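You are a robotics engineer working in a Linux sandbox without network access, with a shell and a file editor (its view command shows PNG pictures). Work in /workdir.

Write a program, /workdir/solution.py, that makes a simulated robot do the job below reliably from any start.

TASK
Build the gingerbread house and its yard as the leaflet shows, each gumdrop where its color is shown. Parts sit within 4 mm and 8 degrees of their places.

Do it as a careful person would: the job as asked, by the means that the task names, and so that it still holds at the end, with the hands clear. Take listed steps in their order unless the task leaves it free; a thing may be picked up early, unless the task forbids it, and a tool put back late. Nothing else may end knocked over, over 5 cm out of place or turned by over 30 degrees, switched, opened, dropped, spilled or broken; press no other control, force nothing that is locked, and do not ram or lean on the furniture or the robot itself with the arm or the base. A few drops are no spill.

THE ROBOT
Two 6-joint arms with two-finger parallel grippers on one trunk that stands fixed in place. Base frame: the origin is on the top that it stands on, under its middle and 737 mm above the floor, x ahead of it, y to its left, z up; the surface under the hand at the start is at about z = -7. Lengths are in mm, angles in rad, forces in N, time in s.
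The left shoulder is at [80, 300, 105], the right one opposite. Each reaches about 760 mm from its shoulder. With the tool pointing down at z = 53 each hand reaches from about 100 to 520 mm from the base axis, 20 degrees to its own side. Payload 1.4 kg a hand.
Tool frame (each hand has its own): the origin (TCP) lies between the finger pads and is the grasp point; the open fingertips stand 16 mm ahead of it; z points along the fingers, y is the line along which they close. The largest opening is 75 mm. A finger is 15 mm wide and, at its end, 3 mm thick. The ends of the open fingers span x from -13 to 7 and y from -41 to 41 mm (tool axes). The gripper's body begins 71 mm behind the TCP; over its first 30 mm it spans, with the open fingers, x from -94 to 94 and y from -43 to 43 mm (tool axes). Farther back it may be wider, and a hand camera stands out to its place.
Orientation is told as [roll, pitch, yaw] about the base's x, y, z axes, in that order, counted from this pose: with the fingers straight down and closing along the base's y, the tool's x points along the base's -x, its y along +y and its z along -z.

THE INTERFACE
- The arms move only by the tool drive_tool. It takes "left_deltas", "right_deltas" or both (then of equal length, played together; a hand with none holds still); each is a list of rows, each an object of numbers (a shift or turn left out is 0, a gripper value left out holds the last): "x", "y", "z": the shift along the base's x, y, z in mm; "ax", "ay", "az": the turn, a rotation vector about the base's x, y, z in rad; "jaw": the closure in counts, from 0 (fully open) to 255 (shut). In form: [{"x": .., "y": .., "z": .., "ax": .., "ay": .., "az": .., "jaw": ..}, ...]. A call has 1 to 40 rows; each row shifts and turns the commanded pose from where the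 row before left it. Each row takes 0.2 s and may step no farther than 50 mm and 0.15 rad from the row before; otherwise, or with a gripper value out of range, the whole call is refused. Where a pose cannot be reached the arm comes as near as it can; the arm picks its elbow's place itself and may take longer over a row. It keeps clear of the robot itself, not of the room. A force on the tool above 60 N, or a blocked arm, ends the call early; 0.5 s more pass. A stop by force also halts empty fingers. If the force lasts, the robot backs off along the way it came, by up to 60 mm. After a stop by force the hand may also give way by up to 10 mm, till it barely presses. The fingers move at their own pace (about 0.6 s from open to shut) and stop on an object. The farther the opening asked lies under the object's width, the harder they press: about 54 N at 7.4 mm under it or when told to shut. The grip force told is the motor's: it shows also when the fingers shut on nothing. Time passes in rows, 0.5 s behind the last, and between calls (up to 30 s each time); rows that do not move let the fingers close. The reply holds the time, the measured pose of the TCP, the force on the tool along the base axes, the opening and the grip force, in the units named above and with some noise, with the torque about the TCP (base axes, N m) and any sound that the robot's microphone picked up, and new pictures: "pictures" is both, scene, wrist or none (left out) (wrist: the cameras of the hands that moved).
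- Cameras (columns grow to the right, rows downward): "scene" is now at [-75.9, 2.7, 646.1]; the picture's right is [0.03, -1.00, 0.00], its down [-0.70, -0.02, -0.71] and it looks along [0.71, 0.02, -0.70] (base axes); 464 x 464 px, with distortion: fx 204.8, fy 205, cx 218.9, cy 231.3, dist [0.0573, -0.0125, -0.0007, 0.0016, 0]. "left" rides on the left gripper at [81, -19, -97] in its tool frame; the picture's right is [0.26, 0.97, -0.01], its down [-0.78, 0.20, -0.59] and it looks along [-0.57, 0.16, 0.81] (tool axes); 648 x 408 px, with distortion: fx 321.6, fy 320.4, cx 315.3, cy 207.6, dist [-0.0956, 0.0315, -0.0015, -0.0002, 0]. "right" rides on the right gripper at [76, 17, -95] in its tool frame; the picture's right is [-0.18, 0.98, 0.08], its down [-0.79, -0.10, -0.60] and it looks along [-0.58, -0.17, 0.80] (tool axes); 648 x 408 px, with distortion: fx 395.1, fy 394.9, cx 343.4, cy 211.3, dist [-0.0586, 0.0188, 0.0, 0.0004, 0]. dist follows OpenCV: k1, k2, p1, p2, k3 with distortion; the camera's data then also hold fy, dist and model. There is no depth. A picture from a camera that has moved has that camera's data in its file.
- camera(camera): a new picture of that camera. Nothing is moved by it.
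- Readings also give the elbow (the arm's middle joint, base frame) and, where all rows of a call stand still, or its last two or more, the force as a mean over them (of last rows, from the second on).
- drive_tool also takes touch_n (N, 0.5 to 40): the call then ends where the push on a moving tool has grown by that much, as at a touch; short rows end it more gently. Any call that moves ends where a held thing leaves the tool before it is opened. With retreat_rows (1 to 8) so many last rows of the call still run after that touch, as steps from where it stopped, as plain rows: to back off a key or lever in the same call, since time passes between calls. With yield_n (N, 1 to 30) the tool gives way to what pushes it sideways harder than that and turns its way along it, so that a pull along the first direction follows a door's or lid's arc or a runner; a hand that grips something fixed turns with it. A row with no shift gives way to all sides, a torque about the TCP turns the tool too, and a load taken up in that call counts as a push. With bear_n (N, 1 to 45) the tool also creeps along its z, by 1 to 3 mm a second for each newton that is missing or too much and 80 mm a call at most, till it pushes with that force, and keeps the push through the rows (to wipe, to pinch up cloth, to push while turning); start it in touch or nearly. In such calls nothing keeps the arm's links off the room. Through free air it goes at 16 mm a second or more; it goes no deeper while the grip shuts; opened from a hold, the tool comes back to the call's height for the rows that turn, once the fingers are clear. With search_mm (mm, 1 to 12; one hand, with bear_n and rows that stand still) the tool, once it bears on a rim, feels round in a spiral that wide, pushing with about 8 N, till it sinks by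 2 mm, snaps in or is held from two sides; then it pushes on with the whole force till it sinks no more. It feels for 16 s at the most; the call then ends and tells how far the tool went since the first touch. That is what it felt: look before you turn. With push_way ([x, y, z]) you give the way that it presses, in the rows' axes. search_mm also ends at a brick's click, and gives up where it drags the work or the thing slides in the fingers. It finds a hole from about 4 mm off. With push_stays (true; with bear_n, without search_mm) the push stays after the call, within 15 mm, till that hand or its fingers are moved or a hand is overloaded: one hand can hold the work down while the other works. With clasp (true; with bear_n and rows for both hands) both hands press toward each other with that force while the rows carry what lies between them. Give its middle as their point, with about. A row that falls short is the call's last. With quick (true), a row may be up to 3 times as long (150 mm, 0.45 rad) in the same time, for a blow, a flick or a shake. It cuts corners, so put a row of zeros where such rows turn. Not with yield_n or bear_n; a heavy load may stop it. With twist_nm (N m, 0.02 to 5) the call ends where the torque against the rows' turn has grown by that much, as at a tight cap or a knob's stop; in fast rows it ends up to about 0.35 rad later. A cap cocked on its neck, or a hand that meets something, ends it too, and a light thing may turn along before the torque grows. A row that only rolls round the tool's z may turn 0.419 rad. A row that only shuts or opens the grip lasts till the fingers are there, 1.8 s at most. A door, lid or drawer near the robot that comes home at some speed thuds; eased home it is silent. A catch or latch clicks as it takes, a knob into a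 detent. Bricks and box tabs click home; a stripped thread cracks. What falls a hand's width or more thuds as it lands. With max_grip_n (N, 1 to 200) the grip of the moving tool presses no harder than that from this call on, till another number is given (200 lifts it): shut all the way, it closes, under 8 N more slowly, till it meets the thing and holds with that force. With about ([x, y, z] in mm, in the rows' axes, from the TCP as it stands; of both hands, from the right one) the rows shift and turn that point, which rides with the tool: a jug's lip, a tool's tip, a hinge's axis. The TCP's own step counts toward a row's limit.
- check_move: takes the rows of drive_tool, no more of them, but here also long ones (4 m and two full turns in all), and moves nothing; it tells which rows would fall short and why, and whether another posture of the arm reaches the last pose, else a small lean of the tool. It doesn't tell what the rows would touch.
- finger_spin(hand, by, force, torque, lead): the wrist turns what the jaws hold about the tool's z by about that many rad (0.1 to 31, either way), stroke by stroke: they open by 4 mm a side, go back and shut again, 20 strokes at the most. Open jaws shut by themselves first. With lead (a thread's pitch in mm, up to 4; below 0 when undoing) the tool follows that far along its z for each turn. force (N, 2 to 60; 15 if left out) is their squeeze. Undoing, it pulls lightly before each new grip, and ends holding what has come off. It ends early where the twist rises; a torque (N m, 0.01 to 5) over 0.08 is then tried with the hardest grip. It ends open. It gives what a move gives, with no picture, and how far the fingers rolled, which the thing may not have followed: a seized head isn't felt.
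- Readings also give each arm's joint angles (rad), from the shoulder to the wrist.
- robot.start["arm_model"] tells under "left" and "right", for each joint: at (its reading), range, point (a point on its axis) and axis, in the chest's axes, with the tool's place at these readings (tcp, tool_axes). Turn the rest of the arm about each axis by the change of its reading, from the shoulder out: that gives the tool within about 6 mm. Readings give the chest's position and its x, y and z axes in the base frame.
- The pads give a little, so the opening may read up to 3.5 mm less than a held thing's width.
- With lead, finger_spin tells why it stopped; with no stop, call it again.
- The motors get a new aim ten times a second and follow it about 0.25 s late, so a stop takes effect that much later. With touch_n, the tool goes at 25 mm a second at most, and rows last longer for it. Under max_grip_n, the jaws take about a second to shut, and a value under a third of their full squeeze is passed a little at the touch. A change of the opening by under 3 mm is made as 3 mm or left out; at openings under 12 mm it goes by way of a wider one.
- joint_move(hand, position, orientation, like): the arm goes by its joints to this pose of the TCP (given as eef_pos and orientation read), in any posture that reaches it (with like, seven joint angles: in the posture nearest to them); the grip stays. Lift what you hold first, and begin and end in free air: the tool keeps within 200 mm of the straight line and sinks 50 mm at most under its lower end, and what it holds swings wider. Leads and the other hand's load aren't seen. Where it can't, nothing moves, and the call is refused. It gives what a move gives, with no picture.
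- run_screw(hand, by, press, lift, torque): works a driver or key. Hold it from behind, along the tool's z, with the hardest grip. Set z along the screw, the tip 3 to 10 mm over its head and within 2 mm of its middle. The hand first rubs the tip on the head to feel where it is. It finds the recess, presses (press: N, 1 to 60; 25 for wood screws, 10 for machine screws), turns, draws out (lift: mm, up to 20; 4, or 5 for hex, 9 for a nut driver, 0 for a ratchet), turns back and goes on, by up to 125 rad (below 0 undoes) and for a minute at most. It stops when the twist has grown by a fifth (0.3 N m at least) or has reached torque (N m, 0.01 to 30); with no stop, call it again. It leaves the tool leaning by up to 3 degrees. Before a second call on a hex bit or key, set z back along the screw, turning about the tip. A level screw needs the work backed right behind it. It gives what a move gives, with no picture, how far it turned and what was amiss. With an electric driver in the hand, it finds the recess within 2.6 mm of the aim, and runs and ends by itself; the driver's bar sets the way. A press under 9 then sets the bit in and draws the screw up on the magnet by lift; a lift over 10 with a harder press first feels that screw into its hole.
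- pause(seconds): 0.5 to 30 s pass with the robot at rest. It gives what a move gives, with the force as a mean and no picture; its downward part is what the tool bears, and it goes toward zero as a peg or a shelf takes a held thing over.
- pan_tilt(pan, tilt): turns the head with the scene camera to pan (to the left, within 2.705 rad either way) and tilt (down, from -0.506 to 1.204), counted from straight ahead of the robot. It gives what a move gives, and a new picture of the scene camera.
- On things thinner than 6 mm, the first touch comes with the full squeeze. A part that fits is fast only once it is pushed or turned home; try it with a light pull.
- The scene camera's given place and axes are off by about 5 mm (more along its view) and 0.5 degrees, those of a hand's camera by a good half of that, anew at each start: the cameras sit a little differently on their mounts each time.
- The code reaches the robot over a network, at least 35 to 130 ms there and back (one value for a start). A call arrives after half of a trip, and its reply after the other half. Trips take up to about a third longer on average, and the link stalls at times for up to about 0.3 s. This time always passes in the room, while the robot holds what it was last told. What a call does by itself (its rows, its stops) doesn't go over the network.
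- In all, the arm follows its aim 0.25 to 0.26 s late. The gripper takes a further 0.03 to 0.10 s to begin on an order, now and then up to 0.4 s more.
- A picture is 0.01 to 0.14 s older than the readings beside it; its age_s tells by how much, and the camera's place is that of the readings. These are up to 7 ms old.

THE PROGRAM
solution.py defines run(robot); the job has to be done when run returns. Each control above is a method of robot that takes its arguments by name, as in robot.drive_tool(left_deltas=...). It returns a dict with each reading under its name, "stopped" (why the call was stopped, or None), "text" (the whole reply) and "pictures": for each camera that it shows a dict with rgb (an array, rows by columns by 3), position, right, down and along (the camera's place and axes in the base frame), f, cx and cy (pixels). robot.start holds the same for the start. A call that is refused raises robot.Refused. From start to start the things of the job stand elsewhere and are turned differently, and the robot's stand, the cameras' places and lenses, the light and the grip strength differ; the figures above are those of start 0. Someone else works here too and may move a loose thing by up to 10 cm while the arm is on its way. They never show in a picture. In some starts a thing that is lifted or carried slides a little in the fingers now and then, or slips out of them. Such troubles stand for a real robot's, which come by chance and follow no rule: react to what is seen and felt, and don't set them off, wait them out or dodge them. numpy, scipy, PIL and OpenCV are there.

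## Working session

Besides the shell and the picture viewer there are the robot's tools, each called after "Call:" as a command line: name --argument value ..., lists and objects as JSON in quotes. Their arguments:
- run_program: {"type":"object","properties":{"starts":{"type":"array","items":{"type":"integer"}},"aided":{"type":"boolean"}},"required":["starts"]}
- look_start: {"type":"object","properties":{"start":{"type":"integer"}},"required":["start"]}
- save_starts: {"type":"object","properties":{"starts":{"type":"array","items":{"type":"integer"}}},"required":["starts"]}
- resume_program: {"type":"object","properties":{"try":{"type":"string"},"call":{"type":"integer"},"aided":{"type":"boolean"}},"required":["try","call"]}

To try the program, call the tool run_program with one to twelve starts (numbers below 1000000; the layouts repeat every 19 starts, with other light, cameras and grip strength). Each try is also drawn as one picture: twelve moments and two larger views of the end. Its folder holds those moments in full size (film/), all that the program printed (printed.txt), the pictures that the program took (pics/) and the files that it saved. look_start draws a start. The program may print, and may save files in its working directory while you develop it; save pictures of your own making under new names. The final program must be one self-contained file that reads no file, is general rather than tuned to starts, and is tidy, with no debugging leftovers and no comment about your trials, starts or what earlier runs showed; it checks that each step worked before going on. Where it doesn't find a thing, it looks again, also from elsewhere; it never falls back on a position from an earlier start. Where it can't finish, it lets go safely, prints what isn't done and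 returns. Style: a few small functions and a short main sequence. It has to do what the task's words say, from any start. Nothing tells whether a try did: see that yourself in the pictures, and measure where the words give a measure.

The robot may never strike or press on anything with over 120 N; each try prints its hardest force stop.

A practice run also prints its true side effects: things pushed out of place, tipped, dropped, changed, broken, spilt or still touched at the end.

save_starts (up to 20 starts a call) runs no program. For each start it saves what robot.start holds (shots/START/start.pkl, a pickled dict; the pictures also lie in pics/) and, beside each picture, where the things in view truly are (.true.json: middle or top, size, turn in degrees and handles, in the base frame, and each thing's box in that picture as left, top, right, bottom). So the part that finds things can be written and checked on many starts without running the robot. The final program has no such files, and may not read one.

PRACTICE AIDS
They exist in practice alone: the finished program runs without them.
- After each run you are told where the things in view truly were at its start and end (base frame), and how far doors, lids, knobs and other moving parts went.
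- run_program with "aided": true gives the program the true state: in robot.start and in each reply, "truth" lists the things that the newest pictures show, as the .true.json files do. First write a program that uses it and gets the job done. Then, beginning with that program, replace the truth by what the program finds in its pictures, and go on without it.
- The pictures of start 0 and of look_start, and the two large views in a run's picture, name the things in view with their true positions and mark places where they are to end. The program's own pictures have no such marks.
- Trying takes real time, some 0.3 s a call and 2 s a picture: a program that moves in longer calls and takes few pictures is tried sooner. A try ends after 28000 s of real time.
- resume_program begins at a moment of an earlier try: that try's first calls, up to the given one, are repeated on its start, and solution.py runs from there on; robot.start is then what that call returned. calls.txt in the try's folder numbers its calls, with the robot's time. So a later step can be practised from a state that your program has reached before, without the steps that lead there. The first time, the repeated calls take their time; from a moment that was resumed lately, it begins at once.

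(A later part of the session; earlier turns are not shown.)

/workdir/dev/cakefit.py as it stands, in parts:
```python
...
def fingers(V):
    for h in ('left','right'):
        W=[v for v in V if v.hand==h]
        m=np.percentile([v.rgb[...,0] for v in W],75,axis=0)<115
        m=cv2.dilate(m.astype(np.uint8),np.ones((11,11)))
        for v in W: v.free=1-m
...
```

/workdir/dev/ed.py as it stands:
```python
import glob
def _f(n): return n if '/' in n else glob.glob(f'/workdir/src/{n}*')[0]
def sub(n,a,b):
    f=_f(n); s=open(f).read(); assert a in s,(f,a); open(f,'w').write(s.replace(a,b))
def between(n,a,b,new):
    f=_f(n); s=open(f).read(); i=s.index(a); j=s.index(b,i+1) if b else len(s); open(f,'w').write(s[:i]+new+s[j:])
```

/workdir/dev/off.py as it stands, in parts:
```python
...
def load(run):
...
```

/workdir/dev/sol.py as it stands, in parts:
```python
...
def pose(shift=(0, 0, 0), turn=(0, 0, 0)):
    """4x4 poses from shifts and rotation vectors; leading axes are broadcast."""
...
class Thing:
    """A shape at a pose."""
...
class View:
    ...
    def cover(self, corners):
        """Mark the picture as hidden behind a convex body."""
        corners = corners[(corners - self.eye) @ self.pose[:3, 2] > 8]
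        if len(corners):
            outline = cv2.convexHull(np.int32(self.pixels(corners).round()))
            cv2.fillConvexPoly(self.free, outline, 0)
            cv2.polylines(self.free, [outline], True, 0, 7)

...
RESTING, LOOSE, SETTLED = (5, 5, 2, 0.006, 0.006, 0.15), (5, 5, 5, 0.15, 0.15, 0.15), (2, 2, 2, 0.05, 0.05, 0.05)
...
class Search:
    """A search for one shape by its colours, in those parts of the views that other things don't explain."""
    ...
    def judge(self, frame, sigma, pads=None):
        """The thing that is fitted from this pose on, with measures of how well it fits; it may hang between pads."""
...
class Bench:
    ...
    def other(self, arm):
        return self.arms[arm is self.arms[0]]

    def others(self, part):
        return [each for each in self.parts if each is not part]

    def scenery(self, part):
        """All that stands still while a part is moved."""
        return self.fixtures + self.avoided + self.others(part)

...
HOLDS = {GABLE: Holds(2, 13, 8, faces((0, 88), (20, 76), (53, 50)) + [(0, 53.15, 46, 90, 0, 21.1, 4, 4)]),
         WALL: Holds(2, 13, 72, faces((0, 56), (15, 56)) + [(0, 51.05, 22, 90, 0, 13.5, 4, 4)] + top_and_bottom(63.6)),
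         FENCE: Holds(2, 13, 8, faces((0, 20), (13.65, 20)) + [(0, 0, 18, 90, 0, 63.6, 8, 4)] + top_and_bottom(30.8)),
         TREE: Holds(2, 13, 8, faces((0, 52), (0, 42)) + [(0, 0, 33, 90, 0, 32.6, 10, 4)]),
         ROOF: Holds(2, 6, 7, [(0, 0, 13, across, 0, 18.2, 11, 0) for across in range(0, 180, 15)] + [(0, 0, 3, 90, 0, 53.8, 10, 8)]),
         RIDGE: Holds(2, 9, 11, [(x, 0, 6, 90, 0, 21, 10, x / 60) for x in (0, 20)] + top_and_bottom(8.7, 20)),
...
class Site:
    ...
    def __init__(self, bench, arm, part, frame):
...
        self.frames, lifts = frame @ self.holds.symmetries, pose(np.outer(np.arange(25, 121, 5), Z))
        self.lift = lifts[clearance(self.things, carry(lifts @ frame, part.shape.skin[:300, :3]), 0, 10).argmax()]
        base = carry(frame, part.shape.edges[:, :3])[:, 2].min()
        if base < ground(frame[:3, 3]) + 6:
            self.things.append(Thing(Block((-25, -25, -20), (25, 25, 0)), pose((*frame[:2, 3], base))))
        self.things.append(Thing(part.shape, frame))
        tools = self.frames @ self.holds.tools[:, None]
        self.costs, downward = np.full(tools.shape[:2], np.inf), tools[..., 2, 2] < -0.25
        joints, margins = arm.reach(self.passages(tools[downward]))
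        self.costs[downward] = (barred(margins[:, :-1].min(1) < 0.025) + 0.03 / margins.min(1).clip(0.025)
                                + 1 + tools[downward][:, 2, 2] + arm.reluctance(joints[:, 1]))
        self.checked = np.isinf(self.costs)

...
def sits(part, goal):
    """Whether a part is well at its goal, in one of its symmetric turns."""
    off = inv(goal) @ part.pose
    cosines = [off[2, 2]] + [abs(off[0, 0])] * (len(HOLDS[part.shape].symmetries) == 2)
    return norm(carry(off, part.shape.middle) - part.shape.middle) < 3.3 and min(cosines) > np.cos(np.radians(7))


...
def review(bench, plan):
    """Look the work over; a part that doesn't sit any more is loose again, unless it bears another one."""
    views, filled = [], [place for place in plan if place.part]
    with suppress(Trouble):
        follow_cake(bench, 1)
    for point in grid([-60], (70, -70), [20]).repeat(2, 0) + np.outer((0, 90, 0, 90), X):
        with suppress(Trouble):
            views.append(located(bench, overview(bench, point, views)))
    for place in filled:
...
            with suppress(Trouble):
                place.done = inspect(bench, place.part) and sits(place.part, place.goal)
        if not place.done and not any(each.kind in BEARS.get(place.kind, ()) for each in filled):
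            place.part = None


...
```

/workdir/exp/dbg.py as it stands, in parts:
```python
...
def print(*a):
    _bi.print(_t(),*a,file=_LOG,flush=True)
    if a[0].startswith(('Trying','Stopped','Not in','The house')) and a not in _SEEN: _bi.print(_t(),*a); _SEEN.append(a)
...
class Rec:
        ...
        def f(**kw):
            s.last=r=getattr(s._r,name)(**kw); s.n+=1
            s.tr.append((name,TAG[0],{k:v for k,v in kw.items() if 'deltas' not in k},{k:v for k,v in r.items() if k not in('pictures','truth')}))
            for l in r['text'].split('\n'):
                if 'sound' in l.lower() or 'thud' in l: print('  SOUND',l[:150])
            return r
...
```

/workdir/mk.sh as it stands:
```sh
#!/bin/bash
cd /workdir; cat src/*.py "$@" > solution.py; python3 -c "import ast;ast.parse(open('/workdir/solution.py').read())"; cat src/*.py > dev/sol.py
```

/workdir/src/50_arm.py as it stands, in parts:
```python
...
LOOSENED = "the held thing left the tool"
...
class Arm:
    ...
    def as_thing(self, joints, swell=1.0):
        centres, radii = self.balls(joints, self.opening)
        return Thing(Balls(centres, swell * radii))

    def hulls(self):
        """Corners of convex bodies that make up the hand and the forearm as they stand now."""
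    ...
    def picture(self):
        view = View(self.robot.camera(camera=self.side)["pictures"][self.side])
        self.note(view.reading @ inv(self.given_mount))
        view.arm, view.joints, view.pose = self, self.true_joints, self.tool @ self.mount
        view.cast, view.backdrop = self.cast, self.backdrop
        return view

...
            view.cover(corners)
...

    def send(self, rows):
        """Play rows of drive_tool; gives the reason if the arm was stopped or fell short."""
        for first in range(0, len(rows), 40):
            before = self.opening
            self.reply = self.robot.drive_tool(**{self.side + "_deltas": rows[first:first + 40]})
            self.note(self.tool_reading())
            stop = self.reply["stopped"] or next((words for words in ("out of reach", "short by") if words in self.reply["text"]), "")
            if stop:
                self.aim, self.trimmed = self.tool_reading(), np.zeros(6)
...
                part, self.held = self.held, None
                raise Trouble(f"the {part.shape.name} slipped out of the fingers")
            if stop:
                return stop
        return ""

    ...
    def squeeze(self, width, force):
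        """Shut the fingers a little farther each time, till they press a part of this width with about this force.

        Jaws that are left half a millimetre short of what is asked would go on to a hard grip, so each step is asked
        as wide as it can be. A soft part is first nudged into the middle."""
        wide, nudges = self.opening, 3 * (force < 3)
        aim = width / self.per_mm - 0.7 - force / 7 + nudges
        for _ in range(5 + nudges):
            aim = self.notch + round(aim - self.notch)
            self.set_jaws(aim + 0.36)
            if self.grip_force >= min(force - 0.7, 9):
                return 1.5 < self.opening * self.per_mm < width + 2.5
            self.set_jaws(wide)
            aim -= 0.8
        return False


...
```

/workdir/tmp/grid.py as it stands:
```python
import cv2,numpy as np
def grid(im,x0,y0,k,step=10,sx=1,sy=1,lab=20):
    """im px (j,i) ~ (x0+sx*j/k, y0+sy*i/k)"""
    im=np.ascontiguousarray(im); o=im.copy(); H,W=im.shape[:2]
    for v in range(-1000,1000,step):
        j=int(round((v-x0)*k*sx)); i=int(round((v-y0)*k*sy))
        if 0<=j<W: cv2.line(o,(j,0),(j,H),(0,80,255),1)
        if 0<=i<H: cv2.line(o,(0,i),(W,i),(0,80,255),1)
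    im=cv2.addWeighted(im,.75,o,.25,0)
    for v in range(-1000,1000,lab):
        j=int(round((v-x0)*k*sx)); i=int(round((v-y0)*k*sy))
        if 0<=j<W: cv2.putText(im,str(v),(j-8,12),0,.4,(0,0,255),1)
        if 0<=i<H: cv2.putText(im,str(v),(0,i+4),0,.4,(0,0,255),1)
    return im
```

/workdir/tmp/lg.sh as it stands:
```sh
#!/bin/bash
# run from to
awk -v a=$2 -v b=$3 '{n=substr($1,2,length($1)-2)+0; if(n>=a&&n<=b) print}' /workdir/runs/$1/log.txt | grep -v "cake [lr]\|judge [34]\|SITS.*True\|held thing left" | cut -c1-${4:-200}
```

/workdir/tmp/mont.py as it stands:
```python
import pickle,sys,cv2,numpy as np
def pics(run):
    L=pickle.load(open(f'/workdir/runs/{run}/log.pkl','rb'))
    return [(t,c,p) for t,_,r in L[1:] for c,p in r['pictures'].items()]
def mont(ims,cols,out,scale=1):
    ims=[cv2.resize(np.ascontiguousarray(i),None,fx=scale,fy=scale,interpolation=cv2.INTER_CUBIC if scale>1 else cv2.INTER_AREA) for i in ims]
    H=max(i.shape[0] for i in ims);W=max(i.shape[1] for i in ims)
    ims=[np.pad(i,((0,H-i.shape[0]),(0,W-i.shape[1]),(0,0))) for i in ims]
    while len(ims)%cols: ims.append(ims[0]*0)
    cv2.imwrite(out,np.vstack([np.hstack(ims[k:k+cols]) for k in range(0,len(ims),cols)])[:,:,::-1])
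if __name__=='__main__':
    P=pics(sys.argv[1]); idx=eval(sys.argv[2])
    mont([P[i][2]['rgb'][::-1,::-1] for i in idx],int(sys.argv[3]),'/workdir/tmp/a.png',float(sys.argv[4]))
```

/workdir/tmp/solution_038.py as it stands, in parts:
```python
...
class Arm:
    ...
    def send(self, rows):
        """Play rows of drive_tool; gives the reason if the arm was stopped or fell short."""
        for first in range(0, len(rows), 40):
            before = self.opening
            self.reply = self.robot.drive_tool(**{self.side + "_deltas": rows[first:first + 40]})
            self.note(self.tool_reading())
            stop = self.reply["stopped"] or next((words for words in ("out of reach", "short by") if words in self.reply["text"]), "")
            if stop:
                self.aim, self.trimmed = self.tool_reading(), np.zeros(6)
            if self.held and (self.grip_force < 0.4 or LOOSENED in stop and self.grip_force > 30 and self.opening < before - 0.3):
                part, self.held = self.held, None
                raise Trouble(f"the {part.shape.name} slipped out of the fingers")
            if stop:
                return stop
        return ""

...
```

```bash
cd /workdir && grep -n "^class Balls" -A16 src/*.py | cut -d- -f3- | cut -c1-150; grep -n "^def clearance" -A14 src/*.py | cut -d- -f3- | cut -c1-160; grep -n "^SETTLED\|def likely\|def merit" -A2 src/*.py | cut -c1-170
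PYTHONPATH=dev python3 - <<'E'
from ed import *
sub('50','''            if self.held and (self.grip_force < 0.4 or LOOSENED in stop and self.grip_force > 30 and self.opening < before - 0.3):
''','''            shut = LOOSENED in stop and self.grip_force > 30 and self.opening < before - 0.3
            if self.held and (shut or self.grip_force < 0.4 and not self.sees_held()):
''')
sub('50','''    def send(self, rows):
''','''    def sees_held(self):
        """Whether the held part, which may be gripped too lightly to be felt, is still seen between the fingers."""
        view = self.picture()
        for corners in self.hulls():
            view.cover(corners)
        found = Search(self.held.shape, [view], []).judge(self.held.pose, SETTLED)
        return found.likely and norm(found.middle - self.held.middle) < 3

    def send(self, rows):
''')
sub('50','min(force - 0.8, 9)','min(force - 0.7, 9)')
sub('70','''        self.arm, self.holds, self.things = arm, HOLDS[part.shape], bench.scenery(part)
''','''        other = bench.other(arm)
        self.arm, self.holds, self.things = arm, HOLDS[part.shape], bench.scenery(part) + [other.as_thing(other.parked)]
''')
sub('90','''    for place in filled:
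        found = Search(place.kind, views, bench.others(place.part)).judge(place.part.pose, SETTLED)
        if not (found.likely and sits(found, place.goal)):
''','''    for place in filled:
        found = views and Search(place.kind, views, bench.others(place.part)).judge(place.part.pose, SETTLED)
        if not (found and found.likely and sits(found, place.goal)):
''')
E
./mk.sh exp/dbg.py; cat > tmp/t71.py <<'E'
import sys; sys.path.insert(0,'/workdir/dev')
from off import *
for run in ('049_start120','049_start123','049_start53'):
    B,S,V=load(run); out=[]; by={p.shape.name:p.shape for p in B.parts}
    for i,s in enumerate(S):
        if s['tag'].startswith('put') and ('gum' in s['tag'] or 'pump' in s['tag']) and 'found' in s and S[i-1]['call']!=s['call']-1 and s['opening']<(29 if 'pump' in s['tag'] else 19.5):
            v=V(i); sh=by[s['found'][0]]; P=v.pose@inv(s['pose'])@s['found'][1]; f=Search(sh,[v],[]).judge(P,SETTLED)
            out.append('%s%d:%.1f'%(sh.name[0],f.likely,norm(f.middle-Thing(sh,P).middle)))
    print(run,*out)
E
OMP_NUM_THREADS=1 python3 tmp/t71.py
```

```text
src/15_shape.py:212:class Balls(Block):
    """A cluster of balls that has to be kept clear of."""

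    def __init__(self, centres, radii):
        super().__init__((centres - radii[:, None]).min(0), (centres + radii[:, None]).max(0))
        self.centres, self.radii = centres, radii

    def distance(self, points):
        return (cdist(points.reshape(-1, 3), self.centres) - self.radii).min(1).reshape(points.shape[:-1])


src/15_shape.py:165:def clearance(things, centres, radii, enough=25.0):
    """The least gap between each set of balls and the things, told up to a gap that is enough."""
    sets = centres.reshape((-1,) + centres.shape[-2:])
    radii, gaps = np.broadcast_to(radii, sets.shape[1]), np.full(len(sets), float(enough))
    middles = sets.mean(0)
    reaches = norm(sets - middles, axis=2).max(0) + radii + enough
    for thing in things:
        balls = np.flatnonzero(thing.shape.beyond(carry(inv(thing.pose), middles)) < reaches)
        local = carry(inv(thing.pose), sets[:, balls].reshape(-1, 3)).reshape(len(sets), -1, 3)
        rows, columns = np.nonzero(thing.shape.beyond(local) < radii[balls] + gaps[:, None].clip(0))
        if len(rows):
            np.minimum.at(gaps, rows, thing.shape.distance(local[rows, columns]) - radii[balls[columns]])
    return gaps.reshape(centres.shape[:-2])


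049_start120 p0:0.3 p1:0.1 p1:0.1 r0:0.2 r1:0.1 r0:0.2 r1:0.2 r0:0.2 r0:0.2 g0:0.3 g1:0.4 y0:0.3 y1:0.1 y1:0.2 y1:0.1
049_start123 p0:0.6 p1:0.3 p1:0.2 p1:0.2 r0:0.3 r0:0.1 r0:0.2 r0:0.2 r0:0.1 g0:0.2 g1:0.2 g0:0.1 g0:0.2 y0:0.1 y1:0.2 p0:0.2 p1:0.2
049_start53 p0:0.1 p1:0.2 r0:0.3 r1:0.3 r0:0.1 r0:0.1 r0:0.1 g0:0.1 g1:0.2 y0:0.2 y1:0.1 y0:0.2 y0:0.2 y0:0.1 y0:0.3 y1:0.2 y1:0.2 y1:0.2 p0:0.1 p1:0.2 p1:0.1
```

```bash
cd /workdir && grep -n "likely =\|merit =\|\.match =" src/*.py | cut -c1-220; cat > tmp/t71.py <<'E'
import sys; sys.path.insert(0,'/workdir/dev')
from off import *
H=[];E=[]
for run in ('049_start120','049_start123','049_start53','049_start111','049_start112'):
    B,S,V=load(run); by={p.shape.name:p.shape for p in B.parts}; rel={}
    for i,s in enumerate(S):
        if s['tag'].startswith('put') and ('gum' in s['tag'] or 'pump' in s['tag']) and 'found' in s and S[i-1]['call']!=s['call']-1:
            v=V(i); sh=by[s['found'][0]]; held=s['opening']<(29 if 'pump' in s['tag'] else 19.5)
            if held: rel[sh]=inv(s['pose'])@s['found'][1]
            f=Search(sh,[v],[]).judge(v.pose@rel[sh],SETTLED)
            (H if held else E).append((f.fit.quality,f.match,f.merit,norm(f.middle-Thing(sh,v.pose@rel[sh]).middle)))
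for A in (H,E): print(len(A)); print(np.percentile(A,(0,5,25,50,75,95,100),axis=0).T)
E
OMP_NUM_THREADS=1 python3 tmp/t71.py
```

```text
src/45_find.py:130:        thing.match = balance / (0.5 * seen + 0.03 * self.shape.skin[:, 6].sum())
src/45_find.py:131:        thing.merit = quality + 0.4 * thing.match
src/45_find.py:133:        thing.likely = quality + 0.25 * thing.match > 0.33
73
[[ 0.14  0.19  0.34  0.4   0.48  0.6   0.69]
 [-0.66 -0.63 -0.11  0.33  0.62  0.7   0.74]
 [-1.1  -0.79 -0.4   0.2   0.58  0.87  0.97]
 [ 0.02  0.05  0.11  0.17  0.23  0.32  0.65]]
29
[[ 0.03  0.03  0.05  0.07  0.1   0.14  0.16]
 [-0.81 -0.81 -0.78 -0.78 -0.73 -0.38 -0.23]
 [-1.29 -1.28 -1.26 -1.24 -1.2  -1.02 -0.93]
 [ 0.11  0.14  0.2   0.31  0.45  0.54  0.88]]
```

```bash
cd /workdir && PYTHONPATH=dev python3 - <<'E'
from ed import *
sub('50','return found.likely and norm(found.middle - self.held.middle) < 3','return found.fit.quality > 0.22 and norm(found.middle - self.held.middle) < 3')
E
./mk.sh exp/dbg.py; tmp/lg.sh 049_start123 140 175 130 | grep -v "SITS\|judge\|cake" | head -12; grep -h -B3 "no free way" runs/049_start123/log.txt runs/048_start102/log.txt | cut -c1-150
```

```text
[149] INSPECT gable [135.7 231.3  51. ] moved 6.1 tilt 0 q0.36 m0.57
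[149] Trying again: no hand can take the gable to its place.
[168] INSPECT gable [136.8 230.9  47. ] moved 4.2 tilt 0 q0.35 m0.60
[168] Trying again: no hand can take the gable to its place.
[773]    lower 0.5,-1.0,8.1/-0 -0.5,0.5,4.5/0 0.1,0.1,1.6/-0 -0.1,0.0,0.3/3
[777]    judge 2 (0.2 -0.0 -0.9 | -0.3 0.5 -0.3) q0.48 m0.60
[777]   SITS fence True [ 0.2  0.1 -0.7] tilt 0.6 yaw -0.3
[777] Trying again: the right arm has no free way.
--
[522]    lower -0.6,0.9,6.3/-0 -1.1,1.1,1.4/-0 -0.4,-0.0,0.5/0
[526]    judge 2 (0.5 -0.3 -0.2 | -0.3 -1.2 -0.0) q0.66 m0.58
[526]   SITS fence True [-0.2 -0.3  0.3] tilt 1.2 yaw -0.1
[526] Trying again: the right arm has no free way.
```

Call:
run_program --starts '[120,124,113,114,115,116,117,118]'

```text
start 120: the program ran to its end; ended at 2031 s after 1085 calls; force stops 0; side effects: none; picture: runs/050_start120/film.png
truly, at the start (base frame, mm): gingerbread gable middle [333.0, 216.0, 56.0], turned 90.0 degrees; gingerbread wall middle [214.0, 206.0, 34.0], turned -88.0 degrees; gingerbread fence middle [328.0, 342.0, 18.0], turned 89.0 degrees; gingerbread tree middle [213.0, 340.0, 37.0], turned 91.0 degrees; gingerbread roof middle [234.0, -250.0, 20.0], turned 98.0 degrees; gingerbread gable middle [433.0, 201.0, 56.0], turned 96.0 degrees; gingerbread wall middle [281.0, 207.0, 34.0], turned 91.0 degrees; gingerbread fence middle [414.0, 342.0, 18.0], turned 88.0 degrees; gingerbread tree middle [294.0, 328.0, 37.0], turned 99.0 degrees; gingerbread roof middle [319.0, -236.0, 20.0], turned 98.0 degrees; chocolate ridge middle [384.0, -253.0, 15.0], turned 87.0 degrees; wafer chimney middle [175.0, -246.0, 23.0], turned -81.0 degrees; red gumdrop middle [488.0, -395.0, -1.0], turned -90.0 degrees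; yellow gumdrop middle [453.0, -165.0, 12.0], turned 102.0 degrees; purple gumdrop middle [425.0, -249.0, 12.0], turned 40.0 degrees; marzipan pumpkin middle [164.0, -460.0, 4.0], turned 144.0 degrees
truly, at the end (base frame, mm): gingerbread gable middle [348.0, -22.0, 63.0], turned 91.0 degrees; gingerbread wall middle [307.0, 16.0, 42.0], turned 0.0 degrees; gingerbread fence middle [190.0, 55.0, 25.0], turned -90.0 degrees; gingerbread tree middle [309.0, -123.0, 45.0], turned -90.0 degrees; gingerbread roof middle [308.0, -61.0, 92.0], turned 1.0 degrees; gingerbread gable middle [267.0, -23.0, 63.0], turned 91.0 degrees; gingerbread wall middle [309.0, -60.0, 42.0], turned 1.0 degrees; gingerbread fence middle [192.0, -103.0, 25.0], turned -90.0 degrees; gingerbread tree middle [307.0, 77.0, 45.0], turned 90.0 degrees; gingerbread roof middle [307.0, 16.0, 92.0], turned -179.0 degrees; chocolate ridge middle [307.0, -22.0, 110.0], turned 1.0 degrees; wafer chimney middle [306.0, -22.0, 124.0], turned -95.0 degrees; red gumdrop middle [231.0, -4.0, 19.0], turned -53.0 degrees; green gumdrop middle [231.0, -43.0, 19.0], turned 23.0 degrees; yellow gumdrop middle [195.0, -4.0, 19.0], turned -80.0 degrees; purple gumdrop middle [194.0, -43.0, 19.0], turned -146.0 degrees
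[1085] The house and its yard are built.

start 124: the program ran to its end; ended at 1992 s after 1047 calls; force stops 0; side effects: none; picture: runs/050_start124/film.png
truly, at the start (base frame, mm): gingerbread gable middle [333.0, 244.0, 61.0], turned 90.0 degrees; gingerbread wall middle [217.0, 252.0, 39.0], turned 92.0 degrees; gingerbread fence middle [335.0, 387.0, 22.0], turned 90.0 degrees; gingerbread roof middle [234.0, -200.0, 24.0], turned 96.0 degrees; gingerbread gable middle [423.0, 258.0, 61.0], turned 92.0 degrees; gingerbread wall middle [286.0, 254.0, 39.0], turned 92.0 degrees; gingerbread fence middle [402.0, 397.0, 22.0], turned 105.0 degrees; gingerbread tree middle [301.0, 377.0, 42.0], turned 95.0 degrees; gingerbread roof middle [329.0, -212.0, 24.0], turned 99.0 degrees; chocolate ridge middle [415.0, -205.0, 19.0], turned -95.0 degrees; wafer chimney middle [342.0, -396.0, 27.0], turned -5.0 degrees; red gumdrop middle [233.0, -366.0, 16.0], turned -127.0 degrees; yellow gumdrop middle [152.0, -191.0, 2.0], turned -73.0 degrees; purple gumdrop middle [460.0, -324.0, 16.0], turned -60.0 degrees; marzipan pumpkin middle [444.0, -356.0, 19.0], turned 158.0 degrees; pastry work board middle [322.0, 19.0, 7.0], turned -88.0 degrees
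truly, at the end (base frame, mm): gingerbread gable middle [358.0, 19.0, 69.0], turned 92.0 degrees; gingerbread wall middle [315.0, 58.0, 47.0], turned -179.0 degrees; gingerbread fence middle [194.0, 97.0, 30.0], turned -89.0 degrees; gingerbread tree middle [320.0, -83.0, 50.0], turned -88.0 degrees; gingerbread roof middle [319.0, -22.0, 99.0], turned 2.0 degrees; gingerbread gable middle [275.0, 17.0, 69.0], turned 92.0 degrees; gingerbread wall middle [317.0, -21.0, 47.0], turned -179.0 degrees; gingerbread fence middle [199.0, -65.0, 30.0], turned -88.0 degrees; gingerbread tree middle [313.0, 121.0, 50.0], turned -88.0 degrees; gingerbread roof middle [316.0, 58.0, 99.0], turned -178.0 degrees; chocolate ridge middle [317.0, 19.0, 117.0], turned -178.0 degrees; wafer chimney middle [317.0, 19.0, 131.0], turned 56.0 degrees; red gumdrop middle [237.0, 36.0, 23.0], turned 165.0 degrees; green gumdrop middle [238.0, -4.0, 23.0], turned 172.0 degrees; yellow gumdrop middle [200.0, 35.0, 23.0], turned -26.0 degrees; purple gumdrop middle [201.0, -4.0, 23.0], turned -6.0 degrees
[863] Trying again: the right arm was stopped on its way.
[1047] The house and its yard are built.

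start 113: the program ran to its end; ended at 3589 s after 1635 calls; force stops 0; side effects: none; picture: runs/050_start113/film.png
truly, at the start (base frame, mm): gingerbread gable middle [399.0, 197.0, 55.0], turned 94.0 degrees; gingerbread wall middle [265.0, 187.0, 34.0], turned 94.0 degrees; gingerbread fence middle [371.0, 337.0, 17.0], turned 87.0 degrees; gingerbread tree middle [277.0, 325.0, 36.0], turned 87.0 degrees; gingerbread roof middle [299.0, -279.0, 20.0], turned 111.0 degrees; gingerbread gable middle [447.0, 200.0, 55.0], turned 91.0 degrees; gingerbread wall middle [346.0, 196.0, 34.0], turned 90.0 degrees; gingerbread fence middle [479.0, 331.0, 17.0], turned -99.0 degrees; gingerbread tree middle [323.0, 326.0, 36.0], turned 90.0 degrees; gingerbread roof middle [397.0, -267.0, 20.0], turned 88.0 degrees; chocolate ridge middle [468.0, -254.0, 15.0], turned 94.0 degrees; red gumdrop middle [512.0, -321.0, 11.0], turned 155.0 degrees; green gumdrop middle [500.0, -247.0, 11.0], turned 57.0 degrees; iced cake board middle [343.0, -38.0, 10.0], turned -86.0 degrees; pastry work board middle [376.0, -35.0, 2.0], turned -86.0 degrees; gingerbread house leaflet middle [646.0, -17.0, 115.0], turned -86.0 degrees
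truly, at the end (base frame, mm): gingerbread gable middle [412.0, -32.0, 63.0], turned 94.0 degrees; gingerbread wall middle [368.0, 4.0, 41.0], turned -176.0 degrees; gingerbread fence middle [250.0, 35.0, 25.0], turned 94.0 degrees; gingerbread tree middle [379.0, -133.0, 44.0], turned 94.0 degrees; gingerbread roof middle [372.0, -74.0, 92.0], turned 4.0 degrees; gingerbread gable middle [332.0, -38.0, 63.0], turned 94.0 degrees; gingerbread wall middle [375.0, -73.0, 41.0], turned -176.0 degrees; gingerbread fence middle [261.0, -121.0, 25.0], turned 94.0 degrees; gingerbread tree middle [364.0, 64.0, 44.0], turned -86.0 degrees; gingerbread roof middle [369.0, 4.0, 92.0], turned -176.0 degrees; chocolate ridge middle [371.0, -36.0, 110.0], turned 4.0 degrees; wafer chimney middle [371.0, -36.0, 123.0], turned -78.0 degrees; red gumdrop middle [295.0, -21.0, 19.0], turned 52.0 degrees; green gumdrop middle [297.0, -59.0, 19.0], turned -43.0 degrees; yellow gumdrop middle [258.0, -24.0, 19.0], turned 111.0 degrees; marzipan pumpkin middle [306.0, -118.0, 23.0], turned -116.0 degrees
[1635] The house and its yard are built.

start 114: the program ran to its end; ended at 2076 s after 1111 calls; force stops 0; side effects: none; picture: runs/050_start114/film.png
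truly, at the start (base frame, mm): gingerbread gable middle [415.0, 282.0, 55.0], turned 89.0 degrees; gingerbread wall middle [293.0, 291.0, 34.0], turned 81.0 degrees; gingerbread fence middle [472.0, 393.0, 18.0], turned 87.0 degrees; gingerbread tree middle [348.0, 405.0, 37.0], turned 93.0 degrees; gingerbread roof middle [254.0, -152.0, 21.0], turned 83.0 degrees; gingerbread gable middle [485.0, 268.0, 55.0], turned 81.0 degrees; gingerbread wall middle [352.0, 299.0, 34.0], turned 92.0 degrees; gingerbread fence middle [532.0, 385.0, 18.0], turned 75.0 degrees; gingerbread tree middle [385.0, 405.0, 37.0], turned 83.0 degrees; gingerbread roof middle [330.0, -168.0, 21.0], turned -104.0 degrees; chocolate ridge middle [425.0, -184.0, 16.0], turned 79.0 degrees; wafer chimney middle [287.0, -250.0, 24.0], turned -72.0 degrees; red gumdrop middle [501.0, -281.0, 1.0], turned -177.0 degrees; green gumdrop middle [357.0, -304.0, 12.0], turned 151.0 degrees; yellow gumdrop middle [286.0, -361.0, 0.0], turned -25.0 degrees; purple gumdrop middle [383.0, -176.0, 12.0], turned 52.0 degrees
truly, at the end (base frame, mm): gingerbread gable middle [328.0, 58.0, 62.0], turned 84.0 degrees; gingerbread wall middle [370.0, 90.0, 42.0], turned -7.0 degrees; gingerbread fence middle [264.0, 142.0, 26.0], turned 83.0 degrees; gingerbread tree middle [355.0, -42.0, 44.0], turned -97.0 degrees; gingerbread roof middle [361.0, 16.0, 90.0], turned -7.0 degrees; gingerbread gable middle [405.0, 49.0, 62.0], turned -96.0 degrees; gingerbread wall middle [363.0, 16.0, 42.0], turned 173.0 degrees; gingerbread fence middle [245.0, -8.0, 26.0], turned 83.0 degrees; gingerbread tree middle [377.0, 149.0, 44.0], turned -97.0 degrees; gingerbread roof middle [370.0, 91.0, 90.0], turned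 -7.0 degrees; chocolate ridge middle [367.0, 54.0, 108.0], turned -6.0 degrees; wafer chimney middle [367.0, 54.0, 121.0], turned 4.0 degrees; red gumdrop middle [295.0, 81.0, 20.0], turned 10.0 degrees; green gumdrop middle [290.0, 44.0, 20.0], turned 44.0 degrees; yellow gumdrop middle [260.0, 85.0, 20.0], turned 155.0 degrees; purple gumdrop middle [256.0, 48.0, 20.0], turned 95.0 degrees
[982] Trying again: the right arm has no free way.
[1111] The house and its yard are built.

start 115: the program ran to its end; ended at 2248 s after 1112 calls; force stops 0; side effects: none; picture: runs/050_start115/film.png
truly, at the start (base frame, mm): gingerbread gable middle [362.0, 262.0, 58.0], turned 89.0 degrees; gingerbread wall middle [203.0, 265.0, 36.0], turned 86.0 degrees; gingerbread fence middle [365.0, 402.0, 19.0], turned 87.0 degrees; gingerbread roof middle [222.0, -194.0, 21.0], turned 82.0 degrees; gingerbread gable middle [411.0, 241.0, 58.0], turned 84.0 degrees; gingerbread wall middle [293.0, 264.0, 36.0], turned 89.0 degrees; gingerbread fence middle [434.0, 382.0, 19.0], turned 89.0 degrees; gingerbread tree middle [281.0, 418.0, 39.0], turned 93.0 degrees; gingerbread roof middle [301.0, -223.0, 21.0], turned 89.0 degrees; chocolate ridge middle [400.0, -203.0, 16.0], turned -129.0 degrees; wafer chimney middle [463.0, -243.0, 24.0], turned -76.0 degrees; green gumdrop middle [462.0, -337.0, 12.0], turned 150.0 degrees; yellow gumdrop middle [153.0, -206.0, 12.0], turned 3.0 degrees; purple gumdrop middle [276.0, -380.0, 12.0], turned -44.0 degrees; marzipan pumpkin middle [403.0, -407.0, 16.0], turned 63.0 degrees; pastry work board middle [318.0, 24.0, 3.0], turned -91.0 degrees
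truly, at the end (base frame, mm): gingerbread gable middle [271.0, 25.0, 66.0], turned 89.0 degrees; gingerbread wall middle [314.0, 64.0, 44.0], turned 179.0 degrees; gingerbread fence middle [194.0, 109.0, 27.0], turned -91.0 degrees; gingerbread tree middle [311.0, -79.0, 47.0], turned -91.0 degrees; gingerbread roof middle [314.0, 64.0, 96.0], turned 179.0 degrees; gingerbread gable middle [355.0, 23.0, 66.0], turned 89.0 degrees; gingerbread wall middle [312.0, -17.0, 44.0], turned 179.0 degrees; gingerbread fence middle [191.0, -55.0, 27.0], turned -91.0 degrees; gingerbread tree middle [315.0, 127.0, 47.0], turned -91.0 degrees; gingerbread roof middle [314.0, -17.0, 96.0], turned -1.0 degrees; chocolate ridge middle [313.0, 25.0, 115.0], turned 179.0 degrees; wafer chimney middle [314.0, 26.0, 129.0], turned -31.0 degrees; red gumdrop middle [234.0, 45.0, 20.0], turned -63.0 degrees; green gumdrop middle [233.0, 5.0, 20.0], turned 54.0 degrees; yellow gumdrop middle [196.0, 47.0, 20.0], turned 108.0 degrees; purple gumdrop middle [195.0, 6.0, 20.0], turned 88.0 degrees
[574] Trying again: the right arm has no free way.
[1112] The house and its yard are built.

start 116: the program ran to its end; ended at 1796 s after 1006 calls; force stops 0; side effects: none; picture: runs/050_start116/film.png
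truly, at the start (base frame, mm): gingerbread gable middle [391.0, 214.0, 61.0], turned 94.0 degrees; gingerbread wall middle [276.0, 208.0, 39.0], turned 84.0 degrees; gingerbread fence middle [360.0, 370.0, 22.0], turned 87.0 degrees; gingerbread tree middle [222.0, 358.0, 41.0], turned 97.0 degrees; gingerbread roof middle [268.0, -263.0, 24.0], turned 76.0 degrees; gingerbread gable middle [444.0, 224.0, 61.0], turned 98.0 degrees; gingerbread wall middle [320.0, 227.0, 39.0], turned 93.0 degrees; gingerbread fence middle [438.0, 376.0, 22.0], turned 93.0 degrees; gingerbread tree middle [291.0, 350.0, 41.0], turned 75.0 degrees; gingerbread roof middle [367.0, -259.0, 24.0], turned 99.0 degrees; chocolate ridge middle [454.0, -236.0, 19.0], turned -87.0 degrees; wafer chimney middle [481.0, -382.0, 27.0], turned -117.0 degrees; purple gumdrop middle [504.0, -258.0, 15.0], turned 19.0 degrees; marzipan pumpkin middle [242.0, -338.0, 19.0], turned 169.0 degrees; iced cake board middle [328.0, -10.0, 14.0], turned -87.0 degrees; pastry work board middle [363.0, -8.0, 6.0], turned -87.0 degrees
truly, at the end (base frame, mm): gingerbread gable middle [399.0, -6.0, 69.0], turned 93.0 degrees; gingerbread wall middle [360.0, -47.0, 46.0], turned 3.0 degrees; gingerbread fence middle [234.0, 67.0, 30.0], turned -87.0 degrees; gingerbread tree middle [364.0, -112.0, 49.0], turned 93.0 degrees; gingerbread roof middle [360.0, -48.0, 99.0], turned 3.0 degrees; gingerbread gable middle [316.0, -10.0, 69.0], turned 93.0 degrees; gingerbread wall middle [356.0, 31.0, 46.0], turned -177.0 degrees; gingerbread fence middle [242.0, -96.0, 30.0], turned -87.0 degrees; gingerbread tree middle [353.0, 95.0, 49.0], turned -87.0 degrees; gingerbread roof middle [355.0, 32.0, 99.0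], turned -177.0 degrees; chocolate ridge middle [357.0, -7.0, 117.0], turned -177.0 degrees; wafer chimney middle [358.0, -7.0, 131.0], turned -53.0 degrees; red gumdrop middle [277.0, 7.0, 23.0], turned 133.0 degrees; green gumdrop middle [281.0, -33.0, 23.0], turned 61.0 degrees; yellow gumdrop middle [241.0, 4.0, 23.0], turned -87.0 degrees; purple gumdrop middle [243.0, -35.0, 23.0], turned -84.0 degrees
[1006] The house and its yard are built.

start 117: the simulator could not run this start; take another

start 118: the program ran to its end; ended at 1815 s after 977 calls; force stops 0; side effects: none; picture: runs/050_start118/film.png
truly, at the start (base frame, mm): gingerbread gable middle [410.0, 227.0, 53.0], turned 84.0 degrees; gingerbread wall middle [293.0, 235.0, 32.0], turned 85.0 degrees; gingerbread fence middle [425.0, 357.0, 16.0], turned 84.0 degrees; gingerbread tree middle [311.0, 376.0, 35.0], turned 90.0 degrees; gingerbread roof middle [213.0, -199.0, 19.0], turned -95.0 degrees; gingerbread gable middle [454.0, 214.0, 53.0], turned 84.0 degrees; gingerbread wall middle [361.0, 226.0, 32.0], turned 75.0 degrees; gingerbread fence middle [475.0, 330.0, 16.0], turned 88.0 degrees; gingerbread tree middle [345.0, 363.0, 35.0], turned 80.0 degrees; gingerbread roof middle [321.0, -193.0, 19.0], turned 84.0 degrees; chocolate ridge middle [391.0, -202.0, 14.0], turned 79.0 degrees; wafer chimney middle [438.0, -91.0, 22.0], turned -164.0 degrees; red gumdrop middle [280.0, -388.0, 10.0], turned 19.0 degrees; green gumdrop middle [368.0, -426.0, -1.0], turned -42.0 degrees; yellow gumdrop middle [449.0, -202.0, 10.0], turned 110.0 degrees; purple gumdrop middle [344.0, -376.0, 10.0], turned -57.0 degrees
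truly, at the end (base frame, mm): gingerbread gable middle [382.0, 4.0, 61.0], turned 83.0 degrees; gingerbread wall middle [347.0, 45.0, 40.0], turned 173.0 degrees; gingerbread fence middle [239.0, 98.0, 24.0], turned -96.0 degrees; gingerbread tree middle [333.0, -87.0, 43.0], turned -97.0 degrees; gingerbread roof middle [340.0, -29.0, 89.0], turned -7.0 degrees; gingerbread gable middle [304.0, 13.0, 61.0], turned 83.0 degrees; gingerbread wall middle [338.0, -29.0, 40.0], turned -7.0 degrees; gingerbread fence middle [222.0, -55.0, 24.0], turned 83.0 degrees; gingerbread tree middle [355.0, 104.0, 43.0], turned -97.0 degrees; gingerbread roof middle [348.0, 46.0, 89.0], turned 173.0 degrees; chocolate ridge middle [343.0, 10.0, 107.0], turned -7.0 degrees; wafer chimney middle [343.0, 10.0, 120.0], turned -156.0 degrees; red gumdrop middle [271.0, 35.0, 18.0], turned -30.0 degrees; green gumdrop middle [267.0, -1.0, 18.0], turned -148.0 degrees; yellow gumdrop middle [236.0, 39.0, 18.0], turned 79.0 degrees; purple gumdrop middle [231.0, 2.0, 18.0], turned -144.0 degrees
[977] The house and its yard are built.
```

```bash
cd /workdir && ls runs | tail -12 && wc -l src/* && cat mk.sh && cat exp/dbg.py && cat tmp/lg.sh
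```

```text
049_start120
049_start123
049_start124
049_start128
049_start53
050_start113
050_start114
050_start115
050_start116
050_start118
050_start120
050_start124
    27 src/00_head.py
   140 src/10_geom.py
   222 src/15_shape.py
   101 src/20_view.py
    86 src/30_cake.py
    65 src/35_kit.py
    87 src/40_fit.py
   151 src/45_find.py
   308 src/50_arm.py
   128 src/60_bench.py
   205 src/65_survey.py
   165 src/70_plan.py
    15 src/75_goals.py
   174 src/80_handle.py
    94 src/90_main.py
  1968 total
#!/bin/bash
cd /workdir; cat src/*.py "$@" > solution.py; python3 -c "import ast;ast.parse(open('/workdir/solution.py').read())"; cat src/*.py > dev/sol.py


import pickle as _pk, time as _time, builtins as _bi, traceback as _tb
_LOG=open('log.txt','w')
def print(*a):
    _bi.print(_t(),*a,file=_LOG,flush=True)
    if a[0].startswith(('Trying','Stopped','Not in','The house')) and a not in _SEEN: _bi.print(_t(),*a); _SEEN.append(a)
_SEEN=[]
class Rec:
    def __init__(s, robot): s._r=robot; s.start=s.last=robot.start; s.Refused=robot.Refused; s.n=0; s.tr=[]
    def __getattr__(s,name):
        def f(**kw):
            s.last=r=getattr(s._r,name)(**kw); s.n+=1
            s.tr.append((name,TAG[0],{k:v for k,v in kw.items() if 'deltas' not in k},{k:v for k,v in r.items() if k not in('pictures','truth')}))
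            for l in r['text'].split('\n'):
                if 'sound' in l.lower() or 'thud' in l: print('  SOUND',l[:150])
            return r
        return f
np.set_printoptions(precision=1,suppress=True,linewidth=170)
SHOTS=[]; TAG=['cake']; BENCH=None; ROBOT=None
def _t(): return f"[{ROBOT.n}]"
def fmt(s): return '('+' '.join(f'{x:.1f}' for x in s[:3])+' | '+' '.join(f'{x:.1f}' for x in np.degrees(s[3:]))+')'
def _tilt(f): return np.degrees(np.arccos(np.clip(f[2,2],-1,1)))
def _wrap(name,tag=None,after=None):
    f=globals()[name]
    def g(*a,**k):
        old=TAG[0]
        if tag: TAG[0]=tag(*a) if callable(tag) else tag
        try: r=f(*a,**k)
        finally: TAG[0]=old
        if after: after(r,*a)
        return r
    globals()[name]=g
def _meth(cls,name,after):
    f=getattr(cls,name)
    def g(*a,**k):
        r=f(*a,**k); after(r,*a); return r
    setattr(cls,name,g)
_wrap('find_parts','survey',lambda r,b,*a:print('FOUND',len(b.parts),'pictures',len(SHOTS),b.parts[-1].shape.name,b.parts[-1].middle))
_wrap('read_leaflet','leaflet',lambda r,b:print('leaflet',r))
_wrap('inspect',lambda b,p,*a:'inspect '+p.shape.name)
_wrap('refind',None,lambda r,p,*a:print('INSPECT',p.shape.name,r.middle,'moved %.1f tilt %.0f q%.2f m%.2f'%(norm(r.middle-p.middle),_tilt(r.pose),r.fit.quality,r.match)))
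_wrap('follow_cake','follow'); _wrap('cake_shift',None,lambda r,v,*a:print('cake',v.arm.side[0],'q%.2f'%r[0],fmt(r[1]),'trim',*[fmt(a.trimmed) for a in BENCH.arms])); _meth(Bench,'rebase',lambda r,b,s:print('REBASE',fmt(twist(s))))
_wrap('review','check'); _wrap('take',lambda b,p,*a:'take '+p.shape.name); _wrap('put',lambda b,a,*r:'put '+a.held.shape.name)
_wrap('plan_move',None,lambda l,b,p,g:print('  PLAN',l.arm.side,'cost %.1f'%l.cost,'to',l.end[:3,3],'hold',l.hold[:3,3],'tilts %.0f %.0f'%(180-_tilt(p.pose@l.hold),180-_tilt(l.end@l.hold))))
def _sits(r,p,g):
    o=inv(g)@p.pose; d=p.middle-carry(g,p.shape.middle)[0]
    if norm(d)<30: print('  SITS',p.shape.name,r,d,'tilt %.1f yaw %.1f'%(_tilt(o),np.degrees(np.arctan(o[1,0]/o[0,0]))))
_wrap('sits',None,_sits)
def _b(r,s,*a):
    global BENCH
    BENCH=s
_meth(Bench,'__init__',_b)
def _p(v,arm):
    r=ROBOT.last; o=BENCH.other(arm)
    SHOTS.append(dict(tag=TAG[0],call=ROBOT.n,side=arm.side,picture=r['pictures'][arm.side],pose=v.pose,opening=arm.opening,truth=r.get('truth'),joints=v.joints,ojoints=o.true_joints,oopen=o.opening,parts=[(p.shape.name,p.pose) for p in BENCH.parts]))
    v.index=len(SHOTS)-1
_meth(Arm,'picture',_p)
_meth(Arm,'send',lambda ok,arm,*a: ok and print('  STOP',arm.side,arm.reply['stopped'],[l[:230] for l in arm.reply['text'].split('\n') if not l.startswith(('left_','right_','chest','head','time','truth')) and 'joints allow' not in l]))
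_sq=Arm.squeeze
def _s(arm,w,f):
    n=ROBOT.n; r=_sq(arm,w,f); print('   grip',r,'w%.1f'%(w/arm.per_mm),*['%.1f/%.1f'%(t[3][arm.side+'_opening'],t[3][arm.side+'_grip_force']) for t in ROBOT.tr[n::2]]); return r
Arm.squeeze=_s
FITS=[]; QUIET=[0]
def _show(t,s,frame,word):
    print('  ',word,len(s.views),fmt(step_between(frame,t.pose)),f'q{t.fit.quality:.2f} m{t.match:.2f}')
    for v in s.views: SHOTS[v.index].update(pose=v.pose,found=(t.shape.name,t.pose))
def _j(t,s,frame,*a):
    if QUIET[0]: FITS.append((t,s))
    elif TAG[0].startswith(('take','put','check')): _show(t,s,frame,'judge')
_meth(Search,'judge',_j)
_mg=refit_grip
def refit_grip(s,tool,frame,*a):
    QUIET[0]=1; r=_mg(s,tool,frame,*a); QUIET[0]=0; FITS.clear(); _show(r,s,frame,'held'); return r
_lower=lower
def lower(arm,end,*a):
    f=arm.follow; out=[]
    def g(p,**k):
        r=f(p,**k); out.append(('W' if len(p)>=8 else '')+'%.1f,%.1f,%.1f'%tuple(step_between(end,arm.held.pose)[:3])+'/%.0f'%arm.reply[arm.side+'_wrist_force'][2]); return r
    arm.follow=g
    try: return _lower(arm,end,*a)
    finally: del arm.follow; print('   lower',*out)
_run=run
def run(robot):
    global ROBOT
    ROBOT=Rec(robot)
    try: globals().get('main',_run)(ROBOT)
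    except Exception: print('CRASH',_tb.format_exc()); _bi.print('CRASH')
    finally:
        print('END pictures',len(SHOTS),'cpu',round(_time.process_time()),'time',ROBOT.tr[-1][3].get('time'))
        _pk.dump((SHOTS,robot.start,[(a.shared,a.own,a.sightings) for a in BENCH.arms],[(a.cast,a.backdrop) for a in BENCH.arms],[(p.shape.name,p.pose) for p in BENCH.parts],ROBOT.tr),open('shots.pkl','wb'))
#!/bin/bash
# run from to
awk -v a=$2 -v b=$3 '{n=substr($1,2,length($1)-2)+0; if(n>=a&&n<=b) print}' /workdir/runs/$1/log.txt | grep -v "cake [lr]\|judge [34]\|SITS.*True\|held thing left" | cut -c1-${4:-200}
```

```bash
cd /workdir && wc -l runs/050_start11*/log.txt; tail -30 runs/050_start117/log.txt | cut -c1-200; ls runs/050_start117 runs/050_start113; ls
```

```text
  248 runs/050_start113/log.txt
  276 runs/050_start114/log.txt
  256 runs/050_start115/log.txt
  234 runs/050_start116/log.txt
  229 runs/050_start118/log.txt
 1243 total
runs/050_start113:
calls.txt
film
film.png
log.txt
pics
printed.txt
shots.pkl
solution.py
dev
exp
mk.sh
old
pics
runs
shots
solution.py
src
start0
tmptail: cannot open 'runs/050_start117/log.txt' for reading: No such file or directory
ls: cannot access 'runs/050_start117': No such file or directory
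```

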